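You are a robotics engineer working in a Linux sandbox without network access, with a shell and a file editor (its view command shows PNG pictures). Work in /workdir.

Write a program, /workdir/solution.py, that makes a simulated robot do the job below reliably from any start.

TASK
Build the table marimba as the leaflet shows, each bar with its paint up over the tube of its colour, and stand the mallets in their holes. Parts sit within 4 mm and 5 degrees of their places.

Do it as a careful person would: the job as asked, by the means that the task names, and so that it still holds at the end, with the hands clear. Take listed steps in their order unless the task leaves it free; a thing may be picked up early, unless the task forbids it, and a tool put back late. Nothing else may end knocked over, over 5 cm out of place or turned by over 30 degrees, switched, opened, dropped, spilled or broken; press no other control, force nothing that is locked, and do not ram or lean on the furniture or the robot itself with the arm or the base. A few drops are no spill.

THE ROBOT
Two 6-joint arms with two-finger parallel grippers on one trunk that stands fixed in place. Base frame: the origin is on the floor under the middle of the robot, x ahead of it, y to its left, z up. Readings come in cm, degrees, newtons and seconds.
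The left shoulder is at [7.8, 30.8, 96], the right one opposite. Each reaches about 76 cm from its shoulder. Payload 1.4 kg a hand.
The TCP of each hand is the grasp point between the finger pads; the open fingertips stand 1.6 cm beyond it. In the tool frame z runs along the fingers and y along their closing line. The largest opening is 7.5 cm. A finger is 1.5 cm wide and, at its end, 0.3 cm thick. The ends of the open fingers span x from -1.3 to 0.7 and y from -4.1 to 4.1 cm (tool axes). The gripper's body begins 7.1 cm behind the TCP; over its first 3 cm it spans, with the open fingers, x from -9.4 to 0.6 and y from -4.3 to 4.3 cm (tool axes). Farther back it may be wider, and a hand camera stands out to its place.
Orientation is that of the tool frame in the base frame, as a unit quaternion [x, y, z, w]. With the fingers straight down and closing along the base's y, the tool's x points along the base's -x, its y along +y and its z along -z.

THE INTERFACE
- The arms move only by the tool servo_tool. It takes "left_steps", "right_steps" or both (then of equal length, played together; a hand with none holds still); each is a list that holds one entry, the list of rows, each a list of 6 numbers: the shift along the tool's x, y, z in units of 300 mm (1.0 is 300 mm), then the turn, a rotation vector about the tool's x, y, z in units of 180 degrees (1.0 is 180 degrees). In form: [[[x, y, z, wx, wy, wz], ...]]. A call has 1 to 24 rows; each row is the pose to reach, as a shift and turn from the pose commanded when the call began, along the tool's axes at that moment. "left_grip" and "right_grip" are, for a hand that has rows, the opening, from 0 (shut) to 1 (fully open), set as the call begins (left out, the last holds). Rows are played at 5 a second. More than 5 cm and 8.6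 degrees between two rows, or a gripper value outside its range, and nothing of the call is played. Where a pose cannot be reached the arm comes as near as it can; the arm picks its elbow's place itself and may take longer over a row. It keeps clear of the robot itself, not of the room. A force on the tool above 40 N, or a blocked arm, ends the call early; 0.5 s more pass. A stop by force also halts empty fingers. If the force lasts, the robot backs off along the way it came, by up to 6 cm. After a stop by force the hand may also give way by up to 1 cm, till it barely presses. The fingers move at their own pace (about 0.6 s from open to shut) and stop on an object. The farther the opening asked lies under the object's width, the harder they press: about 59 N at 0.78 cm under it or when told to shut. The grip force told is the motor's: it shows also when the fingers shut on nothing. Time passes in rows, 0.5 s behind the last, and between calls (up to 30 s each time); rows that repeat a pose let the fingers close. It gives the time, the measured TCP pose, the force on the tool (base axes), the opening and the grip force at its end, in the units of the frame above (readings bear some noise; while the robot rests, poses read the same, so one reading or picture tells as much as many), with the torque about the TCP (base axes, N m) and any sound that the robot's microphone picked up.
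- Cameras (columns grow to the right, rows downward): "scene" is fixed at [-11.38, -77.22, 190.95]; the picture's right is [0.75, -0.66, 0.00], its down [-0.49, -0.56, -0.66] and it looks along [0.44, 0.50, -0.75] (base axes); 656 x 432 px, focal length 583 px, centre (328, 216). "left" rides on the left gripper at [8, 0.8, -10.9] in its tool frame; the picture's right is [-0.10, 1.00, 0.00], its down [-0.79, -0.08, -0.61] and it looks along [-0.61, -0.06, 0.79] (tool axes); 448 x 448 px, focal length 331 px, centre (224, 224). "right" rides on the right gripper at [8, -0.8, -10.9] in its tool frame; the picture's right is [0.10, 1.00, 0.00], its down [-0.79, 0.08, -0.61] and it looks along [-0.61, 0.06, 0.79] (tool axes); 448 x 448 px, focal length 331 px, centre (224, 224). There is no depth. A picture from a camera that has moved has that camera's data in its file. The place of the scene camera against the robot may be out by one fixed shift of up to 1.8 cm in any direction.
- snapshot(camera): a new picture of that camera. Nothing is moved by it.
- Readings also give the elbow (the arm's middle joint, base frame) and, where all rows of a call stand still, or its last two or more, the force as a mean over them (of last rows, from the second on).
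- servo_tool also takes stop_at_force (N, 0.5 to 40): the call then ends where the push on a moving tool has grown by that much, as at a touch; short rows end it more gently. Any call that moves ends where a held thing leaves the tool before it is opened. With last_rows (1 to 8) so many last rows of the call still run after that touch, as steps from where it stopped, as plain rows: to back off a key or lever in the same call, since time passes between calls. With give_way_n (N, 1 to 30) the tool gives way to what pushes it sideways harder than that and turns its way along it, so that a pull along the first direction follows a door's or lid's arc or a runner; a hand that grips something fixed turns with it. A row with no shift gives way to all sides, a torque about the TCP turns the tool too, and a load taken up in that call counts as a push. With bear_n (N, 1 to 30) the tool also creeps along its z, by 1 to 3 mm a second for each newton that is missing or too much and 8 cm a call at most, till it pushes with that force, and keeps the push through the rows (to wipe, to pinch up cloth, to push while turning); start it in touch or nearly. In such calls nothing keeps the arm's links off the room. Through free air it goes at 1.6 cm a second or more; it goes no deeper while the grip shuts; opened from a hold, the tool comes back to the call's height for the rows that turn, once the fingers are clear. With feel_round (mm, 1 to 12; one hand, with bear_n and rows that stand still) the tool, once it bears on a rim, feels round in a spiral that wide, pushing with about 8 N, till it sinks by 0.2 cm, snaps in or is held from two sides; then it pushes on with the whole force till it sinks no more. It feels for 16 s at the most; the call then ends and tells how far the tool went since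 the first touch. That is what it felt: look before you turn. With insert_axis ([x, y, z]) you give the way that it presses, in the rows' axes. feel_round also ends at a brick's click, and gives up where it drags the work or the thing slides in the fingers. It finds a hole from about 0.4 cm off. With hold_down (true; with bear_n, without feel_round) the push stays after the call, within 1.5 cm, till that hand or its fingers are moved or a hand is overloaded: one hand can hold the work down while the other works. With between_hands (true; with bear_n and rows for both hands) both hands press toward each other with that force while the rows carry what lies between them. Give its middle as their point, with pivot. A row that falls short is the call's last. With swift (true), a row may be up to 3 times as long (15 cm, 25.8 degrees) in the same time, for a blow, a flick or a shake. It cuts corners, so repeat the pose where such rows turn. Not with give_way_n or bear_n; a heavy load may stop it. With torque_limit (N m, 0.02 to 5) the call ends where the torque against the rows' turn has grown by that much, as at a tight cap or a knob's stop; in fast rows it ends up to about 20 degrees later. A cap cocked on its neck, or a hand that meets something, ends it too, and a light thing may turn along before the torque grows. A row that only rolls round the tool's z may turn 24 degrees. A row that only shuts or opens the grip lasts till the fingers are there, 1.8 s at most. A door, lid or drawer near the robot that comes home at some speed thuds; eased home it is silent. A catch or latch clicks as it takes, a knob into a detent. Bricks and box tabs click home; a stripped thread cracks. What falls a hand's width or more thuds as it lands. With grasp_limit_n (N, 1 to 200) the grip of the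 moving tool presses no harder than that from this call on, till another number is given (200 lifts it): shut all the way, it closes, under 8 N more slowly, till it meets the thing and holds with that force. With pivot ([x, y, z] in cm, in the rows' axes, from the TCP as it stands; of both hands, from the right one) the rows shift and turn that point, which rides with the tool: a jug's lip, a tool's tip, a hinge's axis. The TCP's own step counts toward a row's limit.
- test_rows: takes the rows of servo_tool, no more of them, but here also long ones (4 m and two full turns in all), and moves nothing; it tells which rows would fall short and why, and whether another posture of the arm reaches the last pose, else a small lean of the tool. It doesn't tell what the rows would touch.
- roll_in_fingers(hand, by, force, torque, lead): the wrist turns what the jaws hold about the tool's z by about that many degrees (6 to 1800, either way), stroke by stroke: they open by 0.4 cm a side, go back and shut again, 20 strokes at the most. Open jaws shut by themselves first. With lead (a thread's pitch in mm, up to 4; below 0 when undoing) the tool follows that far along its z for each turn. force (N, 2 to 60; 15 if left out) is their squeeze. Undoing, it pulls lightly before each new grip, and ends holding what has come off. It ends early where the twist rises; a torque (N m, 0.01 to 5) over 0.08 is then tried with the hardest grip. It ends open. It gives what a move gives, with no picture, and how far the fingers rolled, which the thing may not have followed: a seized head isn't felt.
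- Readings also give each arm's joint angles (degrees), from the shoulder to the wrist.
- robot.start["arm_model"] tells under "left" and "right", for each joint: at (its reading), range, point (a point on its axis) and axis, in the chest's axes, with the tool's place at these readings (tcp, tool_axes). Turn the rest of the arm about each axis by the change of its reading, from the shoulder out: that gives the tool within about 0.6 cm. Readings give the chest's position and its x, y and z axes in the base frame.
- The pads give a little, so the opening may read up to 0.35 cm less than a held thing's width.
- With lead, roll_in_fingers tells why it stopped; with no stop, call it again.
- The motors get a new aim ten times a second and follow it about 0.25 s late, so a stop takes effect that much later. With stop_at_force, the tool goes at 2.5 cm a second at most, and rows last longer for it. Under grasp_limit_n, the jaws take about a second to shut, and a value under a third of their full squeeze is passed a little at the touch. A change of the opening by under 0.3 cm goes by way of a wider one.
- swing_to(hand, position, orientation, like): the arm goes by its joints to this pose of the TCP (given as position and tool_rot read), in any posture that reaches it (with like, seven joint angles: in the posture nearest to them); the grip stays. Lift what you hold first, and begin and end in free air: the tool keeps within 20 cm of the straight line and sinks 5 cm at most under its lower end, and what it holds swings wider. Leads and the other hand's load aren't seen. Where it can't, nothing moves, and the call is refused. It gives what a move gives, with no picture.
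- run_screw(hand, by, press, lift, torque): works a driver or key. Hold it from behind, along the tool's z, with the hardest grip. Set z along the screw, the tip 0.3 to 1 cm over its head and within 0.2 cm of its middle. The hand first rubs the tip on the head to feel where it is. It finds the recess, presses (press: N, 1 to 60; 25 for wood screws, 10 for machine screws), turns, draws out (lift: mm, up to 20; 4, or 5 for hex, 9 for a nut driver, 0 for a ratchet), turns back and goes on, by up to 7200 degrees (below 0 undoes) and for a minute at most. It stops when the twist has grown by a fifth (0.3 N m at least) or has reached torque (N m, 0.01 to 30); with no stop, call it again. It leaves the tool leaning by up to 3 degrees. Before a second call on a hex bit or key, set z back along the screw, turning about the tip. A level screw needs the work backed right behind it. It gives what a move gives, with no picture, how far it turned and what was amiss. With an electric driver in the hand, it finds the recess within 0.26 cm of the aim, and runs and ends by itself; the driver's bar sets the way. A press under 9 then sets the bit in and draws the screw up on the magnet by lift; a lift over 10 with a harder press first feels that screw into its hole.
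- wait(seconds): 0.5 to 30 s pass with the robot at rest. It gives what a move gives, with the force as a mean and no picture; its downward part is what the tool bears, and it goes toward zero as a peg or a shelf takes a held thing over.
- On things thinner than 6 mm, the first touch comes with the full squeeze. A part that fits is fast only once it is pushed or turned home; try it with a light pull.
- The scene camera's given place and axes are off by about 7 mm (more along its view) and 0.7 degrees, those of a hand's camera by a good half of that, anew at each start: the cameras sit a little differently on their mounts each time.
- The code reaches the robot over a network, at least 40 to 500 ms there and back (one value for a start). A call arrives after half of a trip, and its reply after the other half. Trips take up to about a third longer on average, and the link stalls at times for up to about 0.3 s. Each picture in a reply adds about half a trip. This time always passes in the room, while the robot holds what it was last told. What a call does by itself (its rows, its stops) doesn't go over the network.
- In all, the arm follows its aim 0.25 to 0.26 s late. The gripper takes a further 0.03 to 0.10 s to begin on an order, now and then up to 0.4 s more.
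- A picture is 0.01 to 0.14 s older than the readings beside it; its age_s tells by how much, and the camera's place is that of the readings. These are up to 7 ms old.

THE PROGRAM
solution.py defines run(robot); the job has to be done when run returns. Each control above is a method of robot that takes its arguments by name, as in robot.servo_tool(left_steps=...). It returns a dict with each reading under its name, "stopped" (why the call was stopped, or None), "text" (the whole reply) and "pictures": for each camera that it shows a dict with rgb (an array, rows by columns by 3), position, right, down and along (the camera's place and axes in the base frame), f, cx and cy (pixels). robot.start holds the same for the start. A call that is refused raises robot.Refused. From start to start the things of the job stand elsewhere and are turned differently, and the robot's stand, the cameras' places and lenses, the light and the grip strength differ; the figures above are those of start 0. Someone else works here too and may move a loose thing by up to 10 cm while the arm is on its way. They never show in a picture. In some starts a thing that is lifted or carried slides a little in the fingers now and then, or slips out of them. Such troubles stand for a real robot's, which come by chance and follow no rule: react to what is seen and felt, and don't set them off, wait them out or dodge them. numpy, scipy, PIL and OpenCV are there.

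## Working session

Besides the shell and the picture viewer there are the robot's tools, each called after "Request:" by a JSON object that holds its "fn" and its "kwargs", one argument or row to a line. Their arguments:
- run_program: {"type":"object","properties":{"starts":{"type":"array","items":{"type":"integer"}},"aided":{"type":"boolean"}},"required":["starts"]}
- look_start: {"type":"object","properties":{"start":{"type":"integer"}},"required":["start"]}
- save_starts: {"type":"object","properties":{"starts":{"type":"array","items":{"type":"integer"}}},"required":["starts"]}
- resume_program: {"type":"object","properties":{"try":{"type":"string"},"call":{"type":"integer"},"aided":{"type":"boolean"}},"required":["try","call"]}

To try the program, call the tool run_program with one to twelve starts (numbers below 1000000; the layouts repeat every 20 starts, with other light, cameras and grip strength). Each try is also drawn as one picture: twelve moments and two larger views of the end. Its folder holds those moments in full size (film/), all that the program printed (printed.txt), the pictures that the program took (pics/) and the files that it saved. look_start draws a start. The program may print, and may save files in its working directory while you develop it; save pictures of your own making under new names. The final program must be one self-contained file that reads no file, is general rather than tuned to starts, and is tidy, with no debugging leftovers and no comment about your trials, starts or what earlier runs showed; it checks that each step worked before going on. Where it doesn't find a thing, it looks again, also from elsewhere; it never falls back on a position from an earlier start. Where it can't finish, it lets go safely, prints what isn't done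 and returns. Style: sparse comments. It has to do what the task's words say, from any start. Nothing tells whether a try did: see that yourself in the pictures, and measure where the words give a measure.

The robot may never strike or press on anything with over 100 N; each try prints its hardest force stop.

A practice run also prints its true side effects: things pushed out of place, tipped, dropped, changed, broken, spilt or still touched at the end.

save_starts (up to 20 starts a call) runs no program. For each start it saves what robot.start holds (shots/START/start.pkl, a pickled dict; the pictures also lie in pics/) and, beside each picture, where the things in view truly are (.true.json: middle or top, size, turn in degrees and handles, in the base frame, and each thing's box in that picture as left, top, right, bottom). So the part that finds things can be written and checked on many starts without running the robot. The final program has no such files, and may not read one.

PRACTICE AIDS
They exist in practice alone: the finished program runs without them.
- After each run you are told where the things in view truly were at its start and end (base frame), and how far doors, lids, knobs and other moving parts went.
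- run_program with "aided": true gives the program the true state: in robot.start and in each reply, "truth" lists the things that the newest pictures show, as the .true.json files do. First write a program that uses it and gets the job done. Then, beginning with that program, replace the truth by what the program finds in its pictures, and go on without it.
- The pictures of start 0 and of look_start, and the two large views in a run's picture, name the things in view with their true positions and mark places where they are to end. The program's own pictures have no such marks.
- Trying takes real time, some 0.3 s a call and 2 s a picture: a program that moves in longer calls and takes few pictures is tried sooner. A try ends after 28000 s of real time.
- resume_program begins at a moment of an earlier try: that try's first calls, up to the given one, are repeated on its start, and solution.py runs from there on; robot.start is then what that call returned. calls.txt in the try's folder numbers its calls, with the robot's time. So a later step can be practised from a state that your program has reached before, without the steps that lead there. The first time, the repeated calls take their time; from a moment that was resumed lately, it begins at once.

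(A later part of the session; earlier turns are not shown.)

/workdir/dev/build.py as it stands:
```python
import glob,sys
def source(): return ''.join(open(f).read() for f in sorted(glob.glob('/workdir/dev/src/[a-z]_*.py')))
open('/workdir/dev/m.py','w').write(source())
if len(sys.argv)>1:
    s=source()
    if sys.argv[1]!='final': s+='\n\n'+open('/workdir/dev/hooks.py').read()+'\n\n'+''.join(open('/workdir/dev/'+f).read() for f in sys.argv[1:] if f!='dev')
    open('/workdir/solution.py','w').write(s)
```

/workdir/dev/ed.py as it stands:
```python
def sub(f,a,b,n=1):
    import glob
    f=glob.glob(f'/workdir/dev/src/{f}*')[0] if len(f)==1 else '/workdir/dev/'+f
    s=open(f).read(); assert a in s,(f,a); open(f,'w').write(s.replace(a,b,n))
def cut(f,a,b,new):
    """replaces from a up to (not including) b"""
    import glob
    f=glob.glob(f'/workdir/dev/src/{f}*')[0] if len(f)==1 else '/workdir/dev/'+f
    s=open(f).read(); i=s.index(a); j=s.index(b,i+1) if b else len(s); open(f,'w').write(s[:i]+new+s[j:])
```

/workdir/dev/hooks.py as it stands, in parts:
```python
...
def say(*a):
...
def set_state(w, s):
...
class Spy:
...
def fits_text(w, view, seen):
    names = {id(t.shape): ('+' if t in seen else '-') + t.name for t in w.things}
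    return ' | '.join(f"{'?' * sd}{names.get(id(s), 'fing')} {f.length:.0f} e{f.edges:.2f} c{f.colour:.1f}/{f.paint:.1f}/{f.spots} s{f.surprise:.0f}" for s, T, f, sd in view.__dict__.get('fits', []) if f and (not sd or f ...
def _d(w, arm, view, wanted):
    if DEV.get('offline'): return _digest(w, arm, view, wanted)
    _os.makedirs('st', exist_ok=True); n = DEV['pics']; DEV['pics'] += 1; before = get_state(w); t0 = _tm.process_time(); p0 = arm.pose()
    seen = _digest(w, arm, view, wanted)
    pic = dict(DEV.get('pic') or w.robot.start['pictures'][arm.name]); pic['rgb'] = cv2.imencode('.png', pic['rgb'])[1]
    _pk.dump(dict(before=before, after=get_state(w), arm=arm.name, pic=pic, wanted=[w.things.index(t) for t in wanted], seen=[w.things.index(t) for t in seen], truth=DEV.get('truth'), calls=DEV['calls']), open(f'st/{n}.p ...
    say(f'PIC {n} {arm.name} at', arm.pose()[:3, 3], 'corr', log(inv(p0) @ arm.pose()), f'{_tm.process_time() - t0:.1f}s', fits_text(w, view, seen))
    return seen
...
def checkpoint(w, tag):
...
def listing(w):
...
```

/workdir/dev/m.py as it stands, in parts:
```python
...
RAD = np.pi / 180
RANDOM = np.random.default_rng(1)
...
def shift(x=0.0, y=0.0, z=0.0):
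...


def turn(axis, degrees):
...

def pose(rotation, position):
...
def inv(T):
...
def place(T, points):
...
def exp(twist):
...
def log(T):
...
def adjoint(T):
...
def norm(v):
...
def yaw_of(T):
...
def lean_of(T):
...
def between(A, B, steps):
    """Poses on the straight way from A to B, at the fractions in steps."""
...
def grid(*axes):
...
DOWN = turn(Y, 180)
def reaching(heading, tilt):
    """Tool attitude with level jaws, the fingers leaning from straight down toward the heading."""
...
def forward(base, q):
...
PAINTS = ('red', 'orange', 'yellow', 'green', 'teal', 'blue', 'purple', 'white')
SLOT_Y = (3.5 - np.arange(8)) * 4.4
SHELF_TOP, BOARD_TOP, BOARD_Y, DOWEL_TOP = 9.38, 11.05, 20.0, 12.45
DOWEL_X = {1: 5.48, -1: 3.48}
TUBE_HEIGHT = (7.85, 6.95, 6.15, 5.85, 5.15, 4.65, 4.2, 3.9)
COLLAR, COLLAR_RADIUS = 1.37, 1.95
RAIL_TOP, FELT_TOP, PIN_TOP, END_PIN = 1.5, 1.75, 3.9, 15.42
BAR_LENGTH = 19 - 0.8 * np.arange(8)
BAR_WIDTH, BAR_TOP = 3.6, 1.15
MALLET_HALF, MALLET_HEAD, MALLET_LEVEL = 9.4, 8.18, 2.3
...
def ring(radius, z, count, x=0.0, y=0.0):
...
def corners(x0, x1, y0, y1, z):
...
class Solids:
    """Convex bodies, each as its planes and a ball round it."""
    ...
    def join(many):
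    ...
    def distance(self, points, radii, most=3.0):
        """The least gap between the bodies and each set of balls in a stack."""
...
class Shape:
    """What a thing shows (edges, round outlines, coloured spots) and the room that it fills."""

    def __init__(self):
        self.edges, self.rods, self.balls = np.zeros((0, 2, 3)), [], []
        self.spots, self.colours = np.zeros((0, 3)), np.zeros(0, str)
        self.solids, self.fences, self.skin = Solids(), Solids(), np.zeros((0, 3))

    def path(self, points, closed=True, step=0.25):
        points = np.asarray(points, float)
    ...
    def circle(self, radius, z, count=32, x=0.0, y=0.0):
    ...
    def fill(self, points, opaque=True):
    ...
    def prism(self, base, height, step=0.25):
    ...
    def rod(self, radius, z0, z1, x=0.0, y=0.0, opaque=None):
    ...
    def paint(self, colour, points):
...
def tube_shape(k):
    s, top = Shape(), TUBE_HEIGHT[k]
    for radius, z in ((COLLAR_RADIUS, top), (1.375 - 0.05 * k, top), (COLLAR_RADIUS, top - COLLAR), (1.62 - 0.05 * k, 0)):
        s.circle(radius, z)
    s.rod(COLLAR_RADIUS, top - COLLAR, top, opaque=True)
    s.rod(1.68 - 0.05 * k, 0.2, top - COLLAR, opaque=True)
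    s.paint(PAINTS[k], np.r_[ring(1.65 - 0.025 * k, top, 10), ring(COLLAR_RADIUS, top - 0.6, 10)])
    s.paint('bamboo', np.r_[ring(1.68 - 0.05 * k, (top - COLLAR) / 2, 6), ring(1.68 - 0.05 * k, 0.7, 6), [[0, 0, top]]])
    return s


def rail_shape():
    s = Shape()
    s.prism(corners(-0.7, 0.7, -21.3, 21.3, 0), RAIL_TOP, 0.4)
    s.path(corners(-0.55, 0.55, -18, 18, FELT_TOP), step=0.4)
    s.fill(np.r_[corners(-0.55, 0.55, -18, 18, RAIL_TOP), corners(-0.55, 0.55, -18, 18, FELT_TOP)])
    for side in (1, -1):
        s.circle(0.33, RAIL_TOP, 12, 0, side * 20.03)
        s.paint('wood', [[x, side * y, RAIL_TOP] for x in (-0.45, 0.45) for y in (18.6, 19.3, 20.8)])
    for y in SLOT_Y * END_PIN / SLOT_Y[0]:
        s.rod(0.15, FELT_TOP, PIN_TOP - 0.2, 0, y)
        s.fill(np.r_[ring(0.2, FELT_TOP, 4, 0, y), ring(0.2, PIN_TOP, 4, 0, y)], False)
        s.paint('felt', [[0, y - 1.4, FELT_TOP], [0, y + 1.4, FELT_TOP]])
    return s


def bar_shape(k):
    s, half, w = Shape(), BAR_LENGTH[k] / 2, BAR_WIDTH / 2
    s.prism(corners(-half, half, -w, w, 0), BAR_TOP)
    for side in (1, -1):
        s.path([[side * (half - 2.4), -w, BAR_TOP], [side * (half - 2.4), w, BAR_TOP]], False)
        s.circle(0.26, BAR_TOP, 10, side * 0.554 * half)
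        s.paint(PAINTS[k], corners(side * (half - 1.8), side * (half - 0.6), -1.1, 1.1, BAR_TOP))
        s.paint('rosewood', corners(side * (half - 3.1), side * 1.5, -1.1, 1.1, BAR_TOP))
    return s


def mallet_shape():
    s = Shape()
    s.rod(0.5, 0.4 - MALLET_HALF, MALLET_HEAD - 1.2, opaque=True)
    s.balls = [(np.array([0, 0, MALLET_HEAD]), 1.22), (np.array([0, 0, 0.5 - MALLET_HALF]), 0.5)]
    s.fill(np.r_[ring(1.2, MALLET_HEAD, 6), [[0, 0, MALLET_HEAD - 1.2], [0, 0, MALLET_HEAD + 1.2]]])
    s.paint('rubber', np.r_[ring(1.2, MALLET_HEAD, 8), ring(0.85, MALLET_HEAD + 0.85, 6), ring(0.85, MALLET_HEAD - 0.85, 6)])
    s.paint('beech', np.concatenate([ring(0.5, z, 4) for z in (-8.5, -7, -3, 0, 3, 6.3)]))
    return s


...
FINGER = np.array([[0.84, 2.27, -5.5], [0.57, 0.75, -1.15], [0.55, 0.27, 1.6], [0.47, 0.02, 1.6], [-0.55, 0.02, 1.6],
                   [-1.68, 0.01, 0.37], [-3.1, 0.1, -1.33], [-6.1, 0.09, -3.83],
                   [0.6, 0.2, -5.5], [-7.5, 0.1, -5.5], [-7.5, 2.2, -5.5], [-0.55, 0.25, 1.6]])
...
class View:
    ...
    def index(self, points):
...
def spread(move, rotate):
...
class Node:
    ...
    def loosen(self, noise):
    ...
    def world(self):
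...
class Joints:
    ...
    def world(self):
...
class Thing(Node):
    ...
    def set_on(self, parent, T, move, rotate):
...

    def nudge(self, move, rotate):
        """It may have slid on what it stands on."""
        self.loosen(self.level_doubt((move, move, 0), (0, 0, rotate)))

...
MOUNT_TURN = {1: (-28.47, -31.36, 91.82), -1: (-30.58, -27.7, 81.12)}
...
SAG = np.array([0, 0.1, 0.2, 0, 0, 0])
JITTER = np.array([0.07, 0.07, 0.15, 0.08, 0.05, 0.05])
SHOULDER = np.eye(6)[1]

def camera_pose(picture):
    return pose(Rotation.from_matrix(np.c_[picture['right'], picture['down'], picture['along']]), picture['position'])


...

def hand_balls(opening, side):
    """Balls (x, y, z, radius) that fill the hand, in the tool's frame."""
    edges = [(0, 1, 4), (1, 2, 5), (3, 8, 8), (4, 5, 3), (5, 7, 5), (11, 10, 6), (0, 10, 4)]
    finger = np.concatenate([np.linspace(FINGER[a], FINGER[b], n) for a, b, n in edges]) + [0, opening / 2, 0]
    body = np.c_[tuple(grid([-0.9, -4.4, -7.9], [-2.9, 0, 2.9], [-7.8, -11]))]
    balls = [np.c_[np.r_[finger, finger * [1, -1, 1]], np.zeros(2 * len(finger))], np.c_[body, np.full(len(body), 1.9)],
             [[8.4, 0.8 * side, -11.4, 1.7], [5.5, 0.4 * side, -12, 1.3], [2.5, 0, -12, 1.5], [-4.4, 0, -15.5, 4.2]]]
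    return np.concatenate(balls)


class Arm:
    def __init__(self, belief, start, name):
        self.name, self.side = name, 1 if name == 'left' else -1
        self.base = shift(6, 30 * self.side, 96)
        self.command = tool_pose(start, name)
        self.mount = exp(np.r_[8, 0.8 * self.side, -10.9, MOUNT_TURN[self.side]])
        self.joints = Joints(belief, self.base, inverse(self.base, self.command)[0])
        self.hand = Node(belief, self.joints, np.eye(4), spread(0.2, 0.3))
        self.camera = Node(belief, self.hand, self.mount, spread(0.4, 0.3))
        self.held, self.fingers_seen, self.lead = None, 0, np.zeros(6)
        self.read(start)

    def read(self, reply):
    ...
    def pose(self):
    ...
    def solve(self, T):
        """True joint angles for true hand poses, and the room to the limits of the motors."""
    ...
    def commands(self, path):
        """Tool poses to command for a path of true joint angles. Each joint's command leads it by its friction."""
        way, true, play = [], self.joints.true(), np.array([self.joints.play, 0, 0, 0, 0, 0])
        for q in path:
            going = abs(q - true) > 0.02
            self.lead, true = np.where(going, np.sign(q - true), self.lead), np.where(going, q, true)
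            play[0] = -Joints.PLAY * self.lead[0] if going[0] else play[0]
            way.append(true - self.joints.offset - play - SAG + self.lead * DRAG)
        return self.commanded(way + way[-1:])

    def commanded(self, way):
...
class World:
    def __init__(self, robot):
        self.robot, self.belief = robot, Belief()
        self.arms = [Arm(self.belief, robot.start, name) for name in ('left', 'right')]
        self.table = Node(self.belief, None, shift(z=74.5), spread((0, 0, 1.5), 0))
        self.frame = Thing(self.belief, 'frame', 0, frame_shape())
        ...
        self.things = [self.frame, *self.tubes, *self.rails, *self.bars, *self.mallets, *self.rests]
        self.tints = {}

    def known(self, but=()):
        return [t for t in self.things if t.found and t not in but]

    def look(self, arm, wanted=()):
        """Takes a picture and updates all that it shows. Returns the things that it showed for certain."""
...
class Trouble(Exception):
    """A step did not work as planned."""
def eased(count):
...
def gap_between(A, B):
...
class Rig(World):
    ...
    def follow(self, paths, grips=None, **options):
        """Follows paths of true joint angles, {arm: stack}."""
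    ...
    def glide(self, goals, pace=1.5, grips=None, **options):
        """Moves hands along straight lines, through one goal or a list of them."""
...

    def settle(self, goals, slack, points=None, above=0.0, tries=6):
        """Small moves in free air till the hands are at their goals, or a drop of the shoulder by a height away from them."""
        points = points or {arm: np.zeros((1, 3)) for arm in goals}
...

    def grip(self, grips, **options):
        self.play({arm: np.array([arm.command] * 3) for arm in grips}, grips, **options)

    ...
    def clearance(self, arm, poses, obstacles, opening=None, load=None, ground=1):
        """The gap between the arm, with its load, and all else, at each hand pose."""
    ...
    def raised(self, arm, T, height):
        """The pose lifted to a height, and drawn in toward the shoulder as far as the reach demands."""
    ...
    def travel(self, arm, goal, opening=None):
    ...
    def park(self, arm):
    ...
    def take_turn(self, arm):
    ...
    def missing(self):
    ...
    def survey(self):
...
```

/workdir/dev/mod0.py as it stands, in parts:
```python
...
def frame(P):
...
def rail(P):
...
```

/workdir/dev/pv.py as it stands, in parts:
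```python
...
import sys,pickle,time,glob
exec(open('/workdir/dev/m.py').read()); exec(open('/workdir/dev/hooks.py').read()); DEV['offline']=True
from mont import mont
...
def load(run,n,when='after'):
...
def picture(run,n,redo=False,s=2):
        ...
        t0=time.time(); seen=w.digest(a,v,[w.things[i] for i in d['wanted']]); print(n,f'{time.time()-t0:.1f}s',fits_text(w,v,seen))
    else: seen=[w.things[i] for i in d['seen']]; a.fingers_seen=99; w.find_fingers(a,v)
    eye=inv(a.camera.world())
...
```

View /workdir/tmp/a.png

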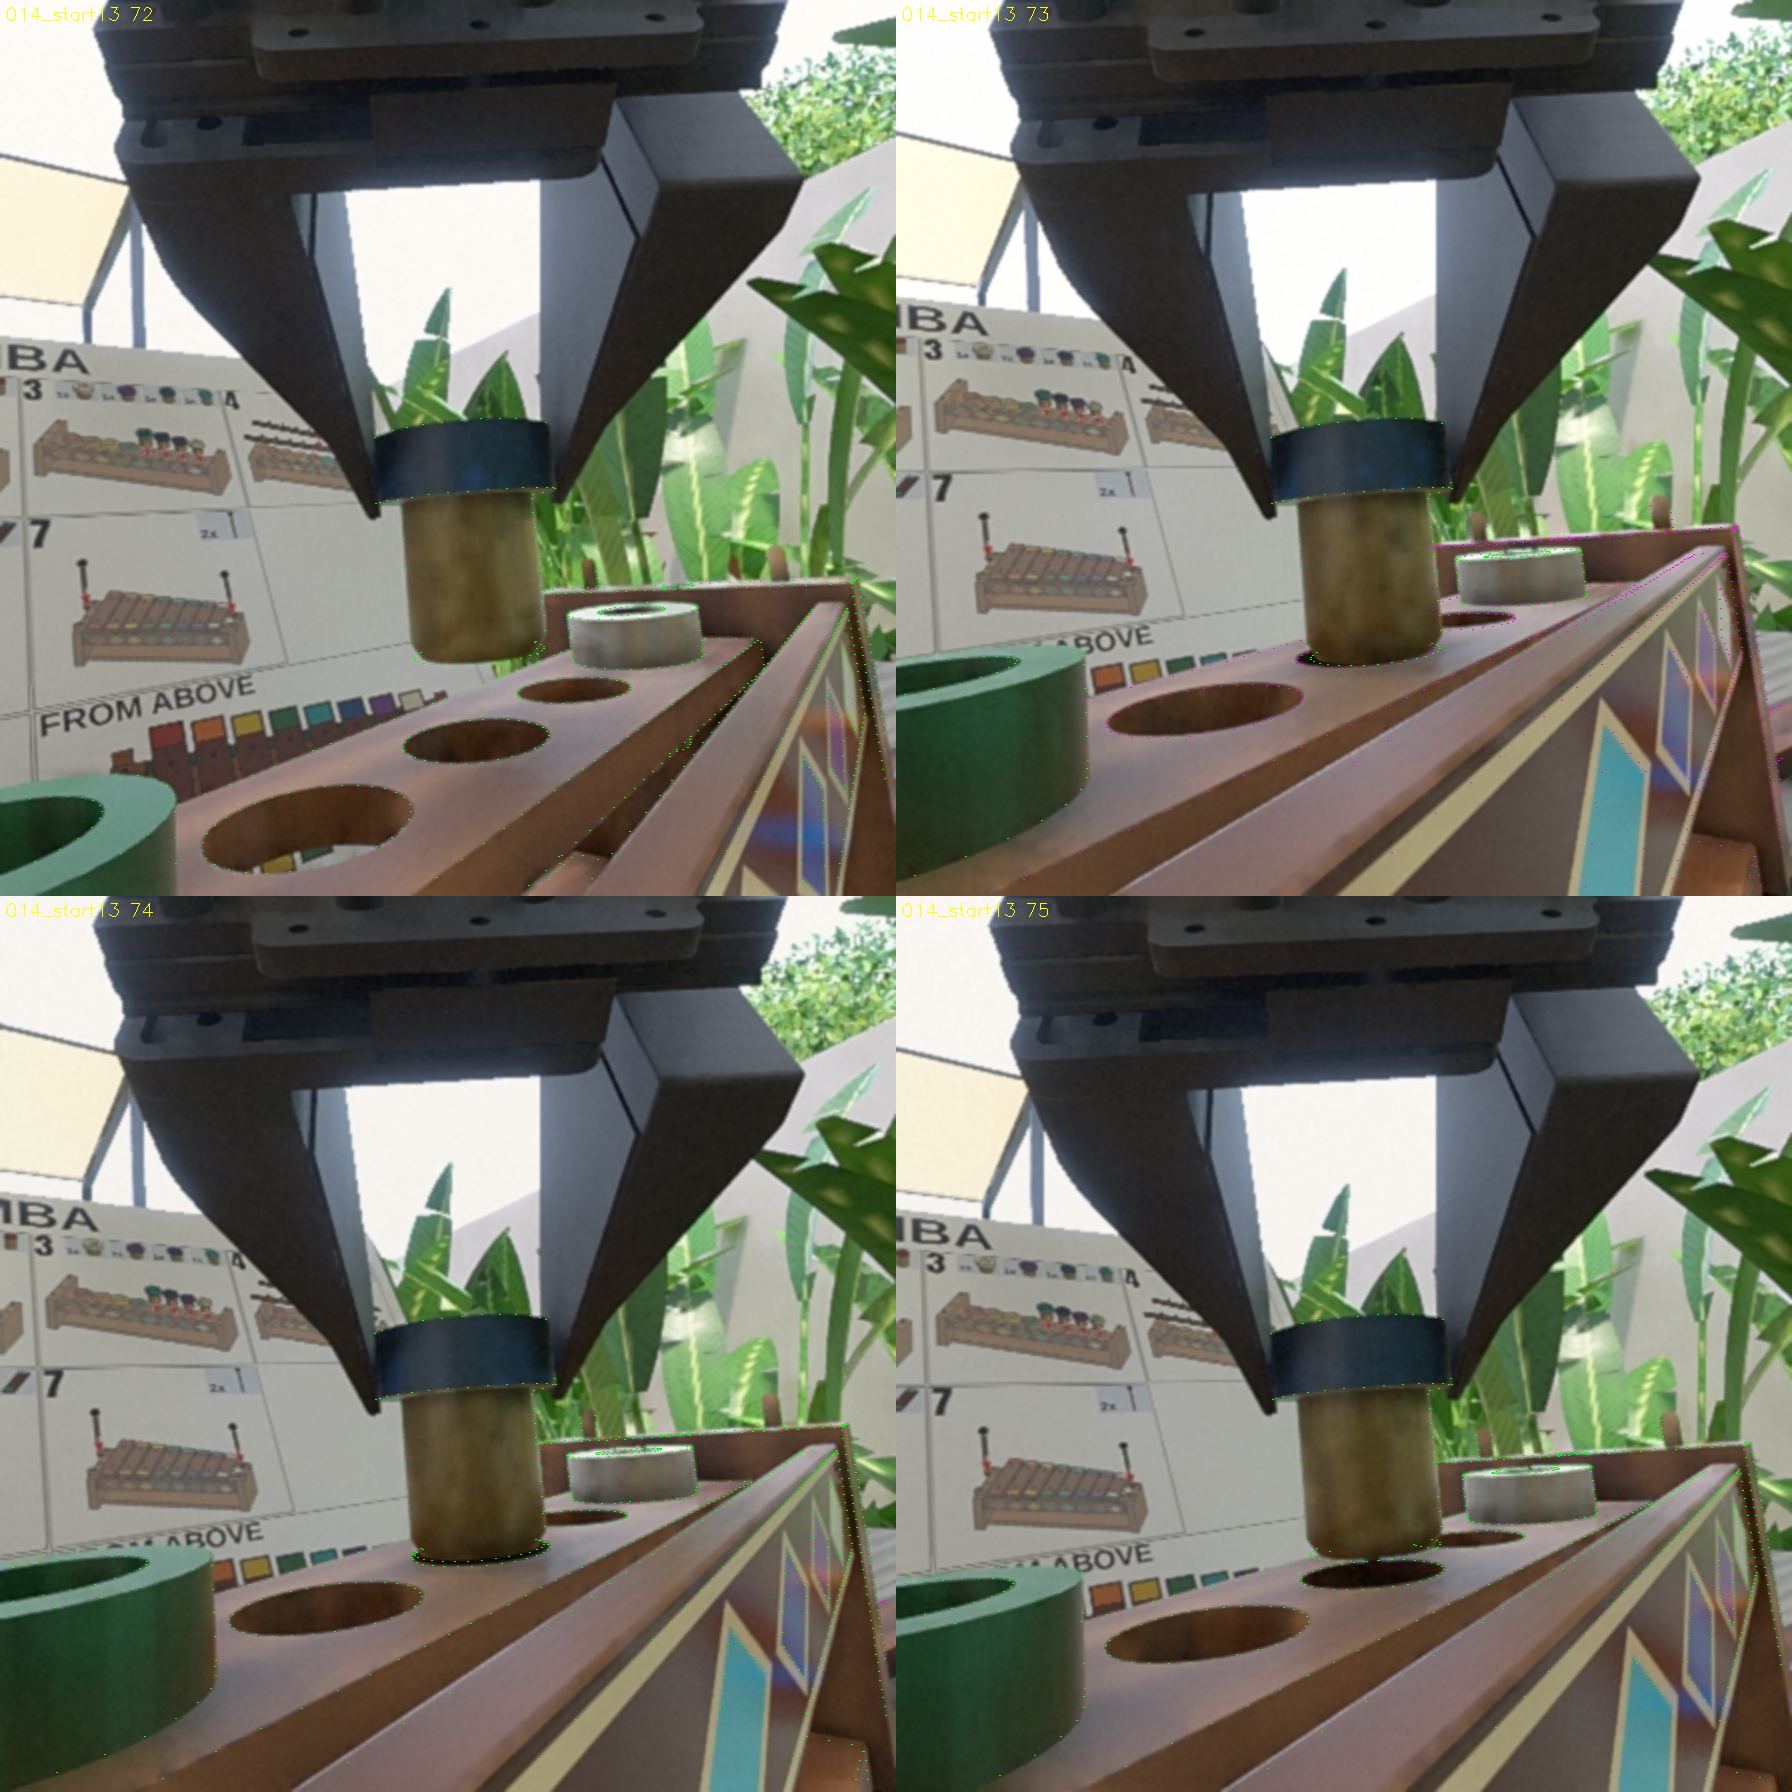

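```bash
cd /workdir/dev; mkdir -p bak; cp -r src bak/src_014; cat > e_.py <<'EOF'
from ed import *
cut('e', "def hand_balls(", "class Arm:", '''def camera_mount(side):
    return exp(np.r_[8, 0.8 * side, -10.9, MOUNT_TURN[side]])


def hand_balls(opening, side):
    """Balls (x, y, z, radius) that fill the hand, in the tool's frame."""
    edges = [(0, 1, 4), (1, 2, 5), (3, 8, 8), (4, 5, 3), (5, 7, 5), (11, 10, 6), (0, 10, 4)]
    finger = np.concatenate([np.linspace(FINGER[a], FINGER[b], n) for a, b, n in edges]) + [0, opening / 2, 0]
    body = np.c_[tuple(grid([-0.9, -4.4, -7.9], [-2.9, 0, 2.9], [-7.8, -11]))]
    camera = place(camera_mount(side), np.c_[tuple(grid([-1.4, 0, 1.4], [-1.4, 1.4], [-0.6, -1.7]))])
    parts = ((np.r_[finger, finger * [1, -1, 1]], 0), (body, 1.9), (camera, 1.2),
             ([[5.5, 0.4 * side, -12], [2.5, 0, -12]], 1.5), ([[-4.4, 0, -15.5]], 4.2))
    return np.concatenate([np.c_[points, np.full(len(points), radius)] for points, radius in parts])


''')
sub('e', "exp(np.r_[8, 0.8 * self.side, -10.9, MOUNT_TURN[self.side]])", "camera_mount(self.side)")
cut('e', "        return self.commanded(way + way[-1:])", None, '''        return forward(self.base, np.maximum(way + way[-1:], np.where(np.arange(6) == 2, 4, -999)))
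''')
cut('e', "JITTER =", "\n\ndef camera_pose", "")
cut('g', "    def settle(", "    def grip(", "")
cut('b', "def rail_shape():", "def bar_shape", '''def rail_shape(sides=(1, -1)):
    s, reach = Shape(), np.array([-(-1 in sides), 1 in sides])
    s.prism(corners(-0.7, 0.7, *21.3 * reach, 0), RAIL_TOP, 0.4)
    s.path(corners(-0.55, 0.55, *18 * reach, FELT_TOP), step=0.4)
    s.fill(np.r_[corners(-0.55, 0.55, *18 * reach, RAIL_TOP), corners(-0.55, 0.55, *18 * reach, FELT_TOP)])
    for side in sides:
        s.circle(0.33, RAIL_TOP, 12, 0, side * RAIL_HOLE)
        s.paint('wood', [[x, side * y, RAIL_TOP] for x in (-0.45, 0.45) for y in (18.6, 19.3, 20.8)])
        s.probes.append([0, side * RAIL_HOLE, 0])
        for y in side * SLOT_Y[:4] * END_PIN / SLOT_Y[0]:
            s.rod(0.15, FELT_TOP, PIN_TOP - 0.2, 0, y)
            s.fill(np.r_[ring(0.2, FELT_TOP, 4, 0, y), ring(0.2, PIN_TOP, 4, 0, y)], False)
            s.paint('felt', [[0, y - 1.4, FELT_TOP], [0, y + 1.4, FELT_TOP]])
    return s


''')
sub('b', "RAIL_TOP, FELT_TOP, PIN_TOP, END_PIN = 1.5, 1.75, 3.9, 15.42", "RAIL_TOP, FELT_TOP, PIN_TOP, END_PIN, RAIL_HOLE = 1.5, 1.75, 3.9, 15.42, 20.03")
sub('b', "self.edges, self.rods, self.balls = np.zeros((0, 2, 3)), [], []", "self.edges, self.rods, self.balls, self.probes = np.zeros((0, 2, 3)), [], [], []")
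sub('b', '''"""What a thing shows (edges, round outlines, coloured spots) and the room that it fills."""''', '''"""What a thing shows (edges, round outlines, coloured spots), the room that it fills, and its holes or tip (probes)."""''')
sub('b', "    s.rod(COLLAR_RADIUS, top - COLLAR", "    s.probes.append([0, 0, 0])\n    s.rod(COLLAR_RADIUS, top - COLLAR")
sub('b', "        s.paint(PAINTS[k], corners(side * (half - 1.8)", "        s.probes.append([side * 0.554 * half, 0, 0])\n        s.paint(PAINTS[k], corners(side * (half - 1.8)")
sub('b', "    s.balls = [(np.array([0, 0, MALLET_HEAD])", "    s.probes.append([0, 0, -MALLET_HALF])\n    s.balls = [(np.array([0, 0, MALLET_HEAD])")
sub('f', "        self.tints = {}\n", "        self.rail_ends = [Thing(self.belief, 'rail', 0, rail_shape([arm.side])) for arm in self.arms]\n        self.tints = {}\n")
sub('f', "[t for t in self.things if t.found and t not in but]", "[t for t in self.things + self.rail_ends if t.found and t not in but]")
sub('d', "    def nudge(", '''    def slide(self, move, rotate):
        """It may have slid in the fingers that hold it."""
        A = adjoint(inv(self.T))
        self.loosen(A @ spread(move, rotate) @ A.T)

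    def nudge(''')
sub('hooks.py', "for t in w.things}", "for t in w.things + w.rail_ends}")
sub('hooks.py', "seen=[w.things.index(t) for t in seen]", "seen=[(w.things + w.rail_ends).index(t) for t in seen]")
sub('pv.py', "seen=[w.things[i] for i in d['seen']]", "seen=[(w.things+w.rail_ends)[i] for i in d['seen']]")
EOF
python e_.py
cat > src/h_hands.py <<'EOF'


# ---------------------------------------------------------------- planning grips

Plan = namedtuple('Plan', 'score arm hold goal')
Options = namedtuple('Options', 'pose ease turn')
WIDTHS = {'tube': 2 * COLLAR_RADIUS, 'bar': BAR_WIDTH, 'mallet': 1.0, 'rail': 0.3}
OPENINGS = {'tube': 5.6, 'bar': 5.2, 'mallet': 3.0, 'rail': 2.2}


def likenesses(thing):
    """The turns that leave the thing looking the same."""
    return turn(Z, np.arange(0, 360, 180 if thing.kind in ('bar', 'rail') else 10))


def tip_drop(tilt):
    """How far the lowest point of the fingers lies under the TCP."""
    return 1.6 * np.cos(tilt * RAD) + 0.55 * abs(np.sin(tilt * RAD))


def holds(thing):
    """Hand poses in the thing's frame, and what speaks against each."""
    if thing.kind == 'tube':
        tilt = np.arange(0, 63, 4.0)
        return shift(z=TUBE_HEIGHT[thing.number] - COLLAR / 2 + 0.1) @ reaching(0, tilt) @ shift(z=-0.9), abs(tilt - 25) / 100
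    if thing.kind == 'bar':
        tilt, back = grid(np.arange(0, 51, 5.0), np.arange(0, BAR_LENGTH[thing.number] / 2 - 2, 1.25))
        return shift(-back, 0, 0.2 + tip_drop(tilt)) @ reaching(0, tilt), abs(tilt - 25) / 100 + back / 25
    tilt, low = grid(np.arange(64, 92, 4.0), [1, 2.5])
    return shift(z=-low) @ reaching(0, tilt) @ shift(z=-0.5), (tilt - 64) / 100 + abs(low - 2.5) / 20


def pin_holds(side):
    heading, tilt = grid(np.arange(-45, 46, 7.5), np.arange(16, 68, 3.0))
    on_pin = shift(0, side * END_PIN, FELT_TOP + 0.3 + tip_drop(tilt)) @ turn(Z, heading) @ shift(-0.8 * np.sin(tilt * RAD))
    return on_pin @ reaching(0, tilt), abs(tilt - 30) / 150 + abs(heading) / 300


class Planner(Rig):
    def ease(self, arm, poses, obstacles, opening):
        """From 0 to 1: how well the arm can work at each pose; below 0 where it cannot."""
        flat = poses.reshape(-1, 4, 4)
        q, room = arm.solve(flat)
        score = np.minimum(np.minimum(room, arm.solve(shift(z=2.5) @ flat)[1] + 1) / 12 - 0.1, 1)
        i = np.nonzero(score > 0)[0]
        if len(i):
            gaps = np.min([self.clearance(arm, shift(z=up) @ flat[i], obstacles, opening, ground=5) for up in (0, 1.5)], 0)
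            score[i] = np.minimum(score[i], gaps / 0.8 - 0.1) * (1 - abs(q[i, 4:]).sum(1) / 1500)
        return score.reshape(poses.shape[:-2])

    def options(self, thing, T, obstacles, opening, lift=0.0):
        """For each arm and hold: how well it suits the thing at a pose, and which likeness of the thing suits it best."""
        alike = likenesses(thing)
        slope = abs((T @ alike)[:, Z, Y])
        alike = alike[slope < slope.min() + 0.1]
        poses = (shift(z=lift) @ T @ alike)[:, None] @ holds(thing)[0]
        ease = np.array([self.ease(arm, poses, obstacles, opening) for arm in self.arms])
        return Options(T, ease.max(1), alike[ease.argmax(1)])

    def link(self, thing, here, there):
        """The best way to take the thing at one pose and to let go of it at another; its score is below 0 if there is none."""
        grips, costs = holds(thing)
        least = np.minimum(here.ease, there.ease)
        scores = np.where(least > 0, least * (1 + 0.1 * (here.ease + there.ease) - costs), -1)
        k = np.unravel_index(scores.argmax(), scores.shape)
        return Plan(scores[k], self.arms[k[0]], here.turn[k] @ grips[k[1]], there.pose @ there.turn[k] @ inv(here.turn[k]))

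    def free_spots(self, thing, obstacles):
        """Poses on the table with room all round, in the part of it where the job's things lay."""
        x, y, yaw = grid(np.arange(30, 62, 2.0), np.arange(-60, 70, 2.0), np.arange(-90, 90, 15) if thing.kind == 'bar' else [0])
        poses = self.table.world() @ shift(x, y) @ turn(Z, yaw)
        points = place(poses, thing.shape.edges[::8, 0])
        inside = (points[..., :2] @ self.region[:, :2].T + self.region[:, 2]).max((1, 2)) < 0
        return poses[inside][obstacles.distance(points[inside], 0) > 1.6]

    def stopover(self, thing, here, there, obstacles, keep_free=Solids()):
        """The best first step to a spot on the table from which the thing can go on to its place."""
        spots, best = self.free_spots(thing, Solids.join([obstacles, keep_free])), Plan(-1, None, None, None)
        grips = holds(thing)[0][::3]
        sides = turn(Z, [0, 180] if thing.kind == 'bar' else [-60, -30, 0, 30, 60])
        reach = np.array([arm.solve((spots[:, None] @ sides)[:, :, None] @ grips)[1].max(1).clip(0, 20) / 20 for arm in self.arms])
        promise = np.minimum(*[(reach * o.ease[:, None, ::3].clip(0)).max((0, 2)) for o in (here, there)])
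        detour = (norm(spots[:, :3, 3] - here.pose[:3, 3]) + norm(spots[:, :3, 3] - there.pose[:3, 3])) / 400
        for k in np.argsort(-promise * (1 - detour) * RANDOM.uniform(0.7, 1, len(spots)))[:40]:
            between_them = self.options(thing, spots[k], obstacles, OPENINGS[thing.kind])
            first = self.link(thing, here, between_them)
            score = min(first.score, self.link(thing, between_them, there).score) * (1 - detour[k])
            if score > best.score:
                best = first._replace(score=score)
        return best

    def pin_plan(self, rail, goal):
        """Holds on the rail's end pins for both hands."""
        obstacles, plans = self.obstacles([rail]), []
        for arm in self.arms:
            grips, costs = pin_holds(arm.side)
            here, there = (self.ease(arm, T @ grips, obstacles, OPENINGS['rail']) for T in (rail.world(), goal))
            least = np.minimum(here, there)
            scores = np.where(least > 0, least * (1 + 0.1 * (here + there) - costs), -1)
            plans.append(Plan(scores.max(), arm, grips[scores.argmax()], goal))
        return plans


# ---------------------------------------------------------------- taking and putting

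Seat = namedtuple('Seat', 'pose entry release')  # in the frame; the heights over it at which the part enters and is let go
MALLET_DEPTH = 3.0


def seat_of(kind, k):
    if kind == 'tube':
        return Seat(shift(0, SLOT_Y[k], SHELF_TOP + COLLAR - TUBE_HEIGHT[k]), TUBE_HEIGHT[k] - COLLAR, 1.6)
    if kind == 'bar':
        return Seat(shift(0, SLOT_Y[k], BOARD_TOP + FELT_TOP), PIN_TOP - FELT_TOP, 1.0)
    side = 1 - 2 * k
    if kind == 'rail':
        slant = np.arctan2(DOWEL_X[1] - DOWEL_X[-1], 2 * BOARD_Y) / RAD
        return Seat(shift(side * (DOWEL_X[1] + DOWEL_X[-1]) / 2, 0, BOARD_TOP) @ turn(Z, -side * slant), DOWEL_TOP - BOARD_TOP, 0.0)
    return Seat(shift(0, side * BOARD_Y, BOARD_TOP + MALLET_HALF - MALLET_DEPTH), MALLET_DEPTH, 0.0)


class Hands(Planner):
    def hover(self, arm, T, height):
        """The pose raised by the height, or by as much of it as the arm can reach."""
        poses = shift(z=np.linspace(height, 0, 9)) @ T
        return poses[(arm.solve(poses)[1] > 1).argmax()]

    def watch(self, arm, thing):
        """Looks, and makes sure that the thing is about where it was."""
        before = thing.world()
        if thing not in self.look(arm, [] if arm.held else [thing]):
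            raise Trouble(f'the {thing.name} is not in sight')
        if gap_between(before, thing.world())[0] > 1.5:
            raise Trouble(f'the {thing.name} has moved')

    def inspect(self, arms):
        """Makes sure that the hands still hold their things, and measures how."""
        for arm in arms:
            if abs(arm.opening - WIDTHS[arm.held.kind] + 0.15) > 0.35:
                raise Trouble(f'the {arm.held.name} is not between the fingers')
            arm.held.slide((0.04, 0.01, 0.04), 0.7 if arm.held.kind == 'rail' else (0.15, 0.7, 0.15))
            self.watch(arm, arm.held)

    def take(self, thing, plans):
        if len(plans) == 1:
            self.take_turn(plans[0].arm)
        for plan in plans:
            self.travel(plan.arm, self.hover(plan.arm, thing.world() @ plan.hold, 5), OPENINGS[thing.kind])
        thing.nudge(0.3, 0 if thing.kind == 'tube' else 1)
        for height, pace in ((2.2, 1.5), (0.9, 1), (0, 0.5)):
            for plan in plans:
                self.watch(plan.arm, thing)
            self.glide({plan.arm: shift(z=height) @ thing.world() @ plan.hold for plan in plans}, pace)
        self.grip({plan.arm: 0 for plan in plans})
        there, thing.found = thing.world(), False
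        for plan, held in zip(plans, self.rail_ends if thing.kind == 'rail' else [thing]):
            askew = log(inv(plan.arm.pose()) @ there @ plan.hold) * [1, 0, 1, thing.kind == 'rail', 1, thing.kind == 'rail']
            held.set_on(plan.arm.hand, exp(askew) @ inv(plan.hold), 0, 0)
            held.slide((0.2, 0.1, 0.2), (1.5, 3, 1.5))
            plan.arm.held = held
        self.glide({plan.arm: self.hover(plan.arm, plan.arm.pose(), 2) for plan in plans}, 1)
        self.inspect([plan.arm for plan in plans])

    def lower(self, arms, seat, heights, pace, offsets=(0, 0)):
        poses = self.frame.world() @ shift(*np.transpose(offsets), np.array(heights)) @ seat.pose
        self.glide({arm: poses @ inv(arm.held.T) for arm in arms}, pace)

    def misses(self, arms, seat):
        """From where the held things' holes or tips belong to where they are, in the frame's axes."""
        return np.concatenate([place(inv(self.frame.world()) @ a.held.world(), a.held.shape.probes) - place(seat.pose, a.held.shape.probes)
                               for a in arms])

    def insert(self, arms, seat):
        """Lines the part up over its seat by sight and lowers it, till it goes in."""
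        for attempt in range(8):
            self.frame.nudge(0.05, 0.1)
            for height in (1.0, 0.6, 0.5, 0.5, 0.5):
                self.lower(arms, seat, seat.entry + height, 1)
                self.inspect(arms)
                say('  hover', height, self.misses(arms, seat).ravel())
                if height < 1 and norm(self.misses(arms, seat)[:, :2]).max() < 0.13:
                    break
            self.lower(arms, seat, [seat.entry + 0.3, seat.entry - 0.7], 0.25)
            self.inspect(arms)
            say('  DOWN', arms[0].held.name, attempt, (self.misses(arms, seat) - [0, 0, seat.entry]).ravel(), [a.force for a in arms])
            if self.misses(arms, seat)[:, Z].max() > seat.entry - 0.35:
                self.lower(arms, seat, seat.entry - 0.7, 0.3, np.r_[ring(0.25, 0, 6)[:, :2], [[0, 0]]])
                self.inspect(arms)
                say('  WIGGLE', (self.misses(arms, seat) - [0, 0, seat.entry]).ravel(), [a.force for a in arms])
            if self.misses(arms, seat)[:, Z].max() < seat.entry - 0.35:
                self.lower(arms, seat, seat.release, 0.6)
                say('  DEEP', self.misses(arms, seat).ravel(), [a.force for a in arms])
                return
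        raise Trouble(f'the {arms[0].held.name} does not go in')

    def let_go(self, thing, arms, parent, T, move, rotate):
        """Opens the hands and draws them back. The thing is expected at a pose on its parent."""
        self.grip({arm: WIDTHS[thing.kind] + (0.9 if thing.kind == 'bar' else 1.3) for arm in arms})
        for arm in arms:
            arm.held.found, arm.held = False, None
        thing.set_on(parent, T, move, rotate)
        self.glide({arm: self.raised(arm, arm.pose() @ shift(z=-2.5), arm.pose()[Z, 3] + 2.5) for arm in arms})

    def carry(self, arm, goal):
        self.travel(arm, self.hover(arm, goal @ inv(arm.held.T), 1.8))
        arm.held.slide(0.1, 1)
        self.inspect([arm])

    def set_down(self, thing, plan):
        self.take(thing, [plan])
        self.carry(plan.arm, plan.goal)
        self.glide({plan.arm: shift(z=0.6) @ plan.goal @ inv(thing.T)})
        self.inspect([plan.arm])
        self.glide({plan.arm: shift(z=-0.1) @ plan.goal @ inv(thing.T)}, 0.4)
        here = inv(self.table.world()) @ plan.goal
        here[:2, 3] = thing.world()[:2, 3]
        self.let_go(thing, [plan.arm], self.table, here, (0.3, 0.3, 0.03), (0.2, 0.2, 0 if thing.kind == 'tube' else 2))
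        self.watch(plan.arm, thing)

    def lift_over(self, goal):
        """Carries a rail in both hands to its place, high enough to pass the dowels."""
        start = self.rail_ends[0].world()
        top = shift(z=DOWEL_TOP - BOARD_TOP + 1.5) @ goal
        up = shift(-1, 0, top[Z, 3] - start[Z, 3]) @ start
        way = np.concatenate([between(a, b, eased(int(gap_between(a, b)[0] / 1.5) + 1)) for a, b in ((start, up), (up, top))])
        fade = np.linspace(1, 0, len(way))
        paths = {arm: arm.solve(way @ exp(np.outer(fade, log(inv(start) @ arm.held.world()))) @ inv(arm.held.T))[0] for arm in self.arms}
        if not self.follow(paths):
            raise Trouble('the arms were stopped on their way')
        self.inspect(self.arms)

    def fit_in(self, thing, plans, seat):
        arms = [plan.arm for plan in plans]
        seat = seat._replace(pose=inv(self.frame.world()) @ plans[0].goal)
        self.take(thing, plans)
        if thing.kind == 'rail':
            self.lift_over(self.frame.world() @ seat.pose)
        else:
            self.carry(arms[0], self.frame.world() @ shift(z=seat.entry) @ seat.pose)
        self.insert(arms, seat)
        self.frame.nudge(0.1, 0.2)
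        self.let_go(thing, arms, self.frame, seat.pose, (0.08, 0.08, 0.6), (1.5, 1.5, 0.3 * (thing.kind in ('bar', 'rail'))))
        for arm in arms:
            self.watch(arm, thing)
        say('RESULT', thing.name, log(inv(seat.pose) @ thing.T))
        thing.seat = seat.pose
EOF
cat > x6.py <<'EOF'
def region(w):
    pts = np.concatenate([place(t.world(), t.shape.skin)[:, :2] for t in w.known()]); w.region = ConvexHull(pts).equations
def rails(w):
    for k in (0, 1):
        seat = seat_of('rail', k); goal = w.frame.world() @ seat.pose
        cands = [(r, w.pin_plan(r, goal)) for r in w.rails if r.seat is None]
        say('RAILPLANS', [(r.world()[0, 3], [(p.score, 180 - lean_of(p.hold)) for p in ps]) for r, ps in cands])
        r, ps = max(cands, key=lambda c: min(p.score for p in c[1]))
        w.fit_in(r, ps, seat); checkpoint(w, 'rail')
def single(w, t, k=None):
    seat = seat_of(t.kind, t.number if k is None else k); ob = w.obstacles([t]); t0 = _tm.process_time()
    for i in range(3):
        here = w.options(t, t.world(), ob, OPENINGS[t.kind]); there = w.options(t, w.frame.world() @ seat.pose, ob, WIDTHS[t.kind] + .3, seat.release)
        p = w.link(t, here, there); say('PLAN', t.name, p.score, p.arm.name, 'tilt', 180 - lean_of(p.hold), 'here', here.ease.max(1), 'there', there.ease.max(1))
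        if p.score < .4 and t.kind != 'mallet' and here.ease.max() > 0:
            s = w.stopover(t, here, there, ob); say('STOPOVER', s.score, s.arm and s.arm.name, s.goal is not None and s.goal[:3, 3], _tm.process_time() - t0)
            if s.score > p.score + .1 and s.score > 0: w.set_down(t, s); continue
        if p.score > 0: w.fit_in(t, [p], seat); checkpoint(w, t.name)
        return
def run(robot):
    w = Hands(Spy(robot))
    try:
        w.survey(); region(w); listing(w); checkpoint(w, 'survey')
        print('missing', [t.name for t in w.missing()])
        rails(w)
        for k in (2, 4, 7): single(w, w.bars[k])
        for m in w.mallets: single(w, m, int(m.world()[1, 3] < w.frame.world()[1, 3]))
        for a in w.arms: w.park(a)
    except Exception:
        say(_tb.format_exc()); print(_tb.format_exc()[-200:])
EOF
python build.py x6.py
cat > t_q.py <<'EOF'
exec(open('pv.py').read().split("if __name__")[0]); exec(open('x6.py').read())
import os
for run in ['008_start0','008_start3','008_start5','008_start8','008_start13','008_start14']:
    w=Hands(_r); set_state(w,pickle.load(open(sorted(glob.glob(f'/workdir/runs/{run}/ck/*'))[0],'rb'))); region(w)
    print(run,w.frame.world()[:2,3],yaw_of(w.frame.world()))
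    for k in (0,1):
        goal=w.frame.world()@seat_of('rail',k).pose
        print('  rail',k,[(round(r.world()[0,3]),[(round(float(p.score),2),round(180-lean_of(p.hold))) for p in w.pin_plan(r,goal)]) for r in w.rails])
    for t in w.tubes+w.bars+w.mallets:
        k=t.number if t.kind!='mallet' else int(t.world()[1,3]<w.frame.world()[1,3])
        seat=seat_of(t.kind,k); ob=w.obstacles([t]); t0=time.time()
        here = w.options(t, t.world(), ob, OPENINGS[t.kind]); there = w.options(t, w.frame.world() @ seat.pose, ob, WIDTHS[t.kind] + .3, seat.release)
        p=w.link(t,here,there); s=''
        if p.score<.4 and here.ease.max()>0 and t.kind!='mallet': q=w.stopover(t,here,there,ob); s=f' stop {q.score:.2f} {time.time()-t0:.1f}s'
        if p.score<.6: print('  ',t.name,t.world()[:2,3],f'{p.score:.2f}',p.arm.name,round(180-lean_of(p.hold)),here.ease.max(1),there.ease.max(1),s)
EOF
python t_q.py
```

```text
008_start0 [63.2  -1.18] -9.976613658422025
  rail 0 [(49, [(0.83, 55), (1.08, 40)]), (45, [(0.83, 55), (1.08, 40)])]
  rail 1 [(49, [(1.15, 34), (1.16, 31)]), (45, [(1.15, 34), (1.16, 31)])]
   red bar [64.63 35.35] -1.00 left 0 [-2.28 -7.93] [ 0.99 -3.7 ] 
   orange bar [ 72.23 -38.71] -1.00 left 0 [-10.27  -4.27] [ 0.99 -2.17] 
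   yellow bar [50.82 34.92] 0.26 left 40 [ 0.92 -3.37] [ 0.99 -0.69]  stop 0.39 0.8s
   green bar [72.29 33.5 ] -1.00 left 0 [-4.5  -8.78] [0.98 0.7 ] 
   teal bar [ 49.89 -34.8 ] -1.00 left 0 [-3.19  0.95] [0.98 0.96]  stop 0.26 0.8s
   blue bar [ 64.16 -41.48] -1.00 left 0 [-9.18 -1.24] [0.75 0.96] 
   purple bar [56.65 33.92] -1.00 left 0 [ 0.94 -4.78] [-0.21  0.97]  stop -0.70 0.7s
   white bar [ 55.91 -36.58] 0.35 right 30 [-6.13  0.95] [-1.68  0.98]  stop 0.90 1.0s
   mallet [ 37.59 -10.66] -1.00 left 64 [-0.24 -0.08] [1. 1.] 
008_start3 [62.73  0.17] -10.368043879545004
  rail 0 [(49, [(0.97, 55), (1.08, 40)]), (44, [(0.97, 55), (1.08, 40)])]
  rail 1 [(49, [(1.17, 31), (1.16, 31)]), (44, [(1.17, 31), (1.16, 31)])]
   red bar [63.09 34.48] -1.00 left 0 [-1.57 -7.01] [ 1.   -4.08] 
   orange bar [ 74.2  -38.83] -1.00 left 0 [-9.8  -2.79] [ 0.99 -2.52] 
   yellow bar [52.1  36.76] 0.56 left 40 [ 0.76 -4.41] [ 0.99 -1.01] 
   green bar [74.59 31.62] -1.00 left 0 [-1.65 -7.35] [0.98 0.43] 
   teal bar [ 49.2  -40.97] 0.12 right 40 [-5.2   0.95] [0.98 0.96]  stop 0.48 0.9s
   blue bar [ 64.08 -37.94] -1.00 left 0 [-9.24 -2.23] [0.97 0.96] 
   purple bar [57.7 33.5] -1.00 left 0 [ 0.44 -5.21] [0.44 0.97]  stop -0.88 0.6s
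008_start5 [62.49  6.87] -2.962546620692979
  rail 0 [(50, [(0.59, 43), (0.99, 46)]), (44, [(1.09, 46), (1.01, 46)])]
  rail 1 [(50, [(1.18, 31), (1.14, 34)]), (44, [(1.18, 31), (1.12, 34)])]
   yellow tube [ 44.9  -30.95] 0.16 right 60 [0.05 1.  ] [1.  0.2]  stop 0.94 3.1s
   red bar [62.99 44.6 ] -1.00 left 0 [ -1.79 -10.29] [ 1.   -4.87] 
   orange bar [ 71.77 -29.12] -1.00 left 0 [-8.95 -5.17] [ 0.99 -3.37] 
   green bar [72.15 48.87] -1.00 left 0 [ -6.33 -15.19] [ 0.98 -0.52] 
   teal bar [ 50.78 -29.89] -1.00 left 0 [-2.17  0.59] [0.98 0.45]  stop -0.89 0.6s
   blue bar [ 64.2  -29.42] -1.00 left 0 [-5.76 -1.88] [0.97 0.96] 
   purple bar [56.18 46.4 ] -1.00 left 0 [ 0.93 -8.72] [0.97 0.97]  stop -0.79 0.5s
   white bar [ 56.22 -29.84] 0.48 right 40 [-4.14  0.6 ] [-0.18  0.97] 
008_start8 [57.82 12.5 ] -1.5598670885531203
  rail 0 [(45, [(1.17, 34), (1.03, 43)]), (41, [(1.17, 34), (1.03, 43)])]
  rail 1 [(45, [(1.19, 31), (1.14, 31)]), (41, [(1.19, 31), (1.14, 31)])]
   red bar [58.61 51.51] 0.21 left 40 [  0.23 -10.69] [ 1.   -5.59]  stop 0.19 0.7s
   orange bar [ 77.08 -18.74] -1.00 left 0 [-8.9 -7.4] [ 1.   -4.01] 
   green bar [66.48 53.4 ] -1.00 left 0 [ -0.73 -12.49] [ 0.99 -0.95] 
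   teal bar [ 46.29 -19.86] 0.25 left 40 [0.28 0.95] [0.98 0.21]  stop 0.98 1.0s
   blue bar [ 60.76 -19.57] -1.00 left 0 [-2.16 -1.05] [0.98 0.96] 
   purple bar [52.39 45.41] 0.11 left 25 [ 0.94 -8.03] [0.97 0.96]  stop 0.78 0.6s
008_start13 [64.88 -2.27] 16.012743365055737
  rail 0 [(49, [(1.04, 46), (0.68, 55)]), (45, [(1.04, 46), (0.69, 55)])]
  rail 1 [(49, [(1.06, 43), (1.11, 40)]), (45, [(1.14, 31), (1.11, 40)])]
   blue tube [45.42 32.39] 0.00 left 60 [ 0.99 -0.44] [0. 1.]  stop 0.85 3.3s
   red bar [64.32 33.8 ] -1.00 left 0 [-2.14 -7.33] [0.96 0.78] 
   orange bar [ 69.57 -36.47] -1.00 left 0 [-10.43  -4.41] [0.96 0.98] 
   yellow bar [51.84 34.29] -1.00 left 0 [ 0.93 -3.2 ] [0.95 0.98]  stop 0.02 1.4s
   green bar [79.44 30.73] -1.00 left 0 [ -7.86 -13.47] [0.02 0.99] 
   teal bar [ 49.38 -39.74] 0.58 right 40 [-5.03  0.95] [-1.75  0.99] 
   blue bar [ 62.92 -34.59] -1.00 left 0 [-7.59 -1.56] [-3.31  1.  ] 
   purple bar [58.07 33.11] -1.00 left 0 [ 0.51 -5.11] [-4.91  1.  ]  stop -0.78 1.2s
008_start14 [66.33 -2.15] -14.14983990694436
  rail 0 [(44, [(-1.0, 16), (1.05, 46)]), (50, [(-1.0, 16), (1.05, 43)])]
  rail 1 [(44, [(1.08, 43), (1.16, 31)]), (50, [(1.09, 43), (1.16, 31)])]
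   yellow tube [ 44.24 -38.74] 0.47 right 60 [-2.51  1.  ] [1.   0.58] 
   blue tube [38.7  33.95] 0.44 left 60 [1.   0.38] [0.79 1.  ] 
   red bar [65.35 36.27] -1.00 left 0 [-2.5  -8.22] [ 1.   -4.98] 
   orange bar [ 73.97 -36.39] -1.00 left 0 [-12.81  -6.03] [ 0.99 -3.42] 
   yellow bar [51.16 36.14] 0.10 left 45 [ 0.92 -4.3 ] [ 0.99 -1.9 ]  stop 0.39 1.1s
   green bar [77.81 36.06] -1.00 left 0 [ -7.83 -13.06] [ 0.99 -0.43] 
   teal bar [ 50.06 -34.32] -1.00 left 0 [-3.24  0.94] [0.82 0.64]  stop -0.83 0.8s
   blue bar [ 64.62 -33.89] -1.00 left 0 [-6.9  -1.55] [0.13 0.96] 
   purple bar [57.38 30.12] -1.00 left 0 [ 0.7  -4.44] [-0.68  0.97]  stop -0.87 0.9s
   white bar [ 56.29 -35.65] 0.03 right 30 [-5.71  0.94] [-2.02  0.97]  stop 0.67 0.9s
```

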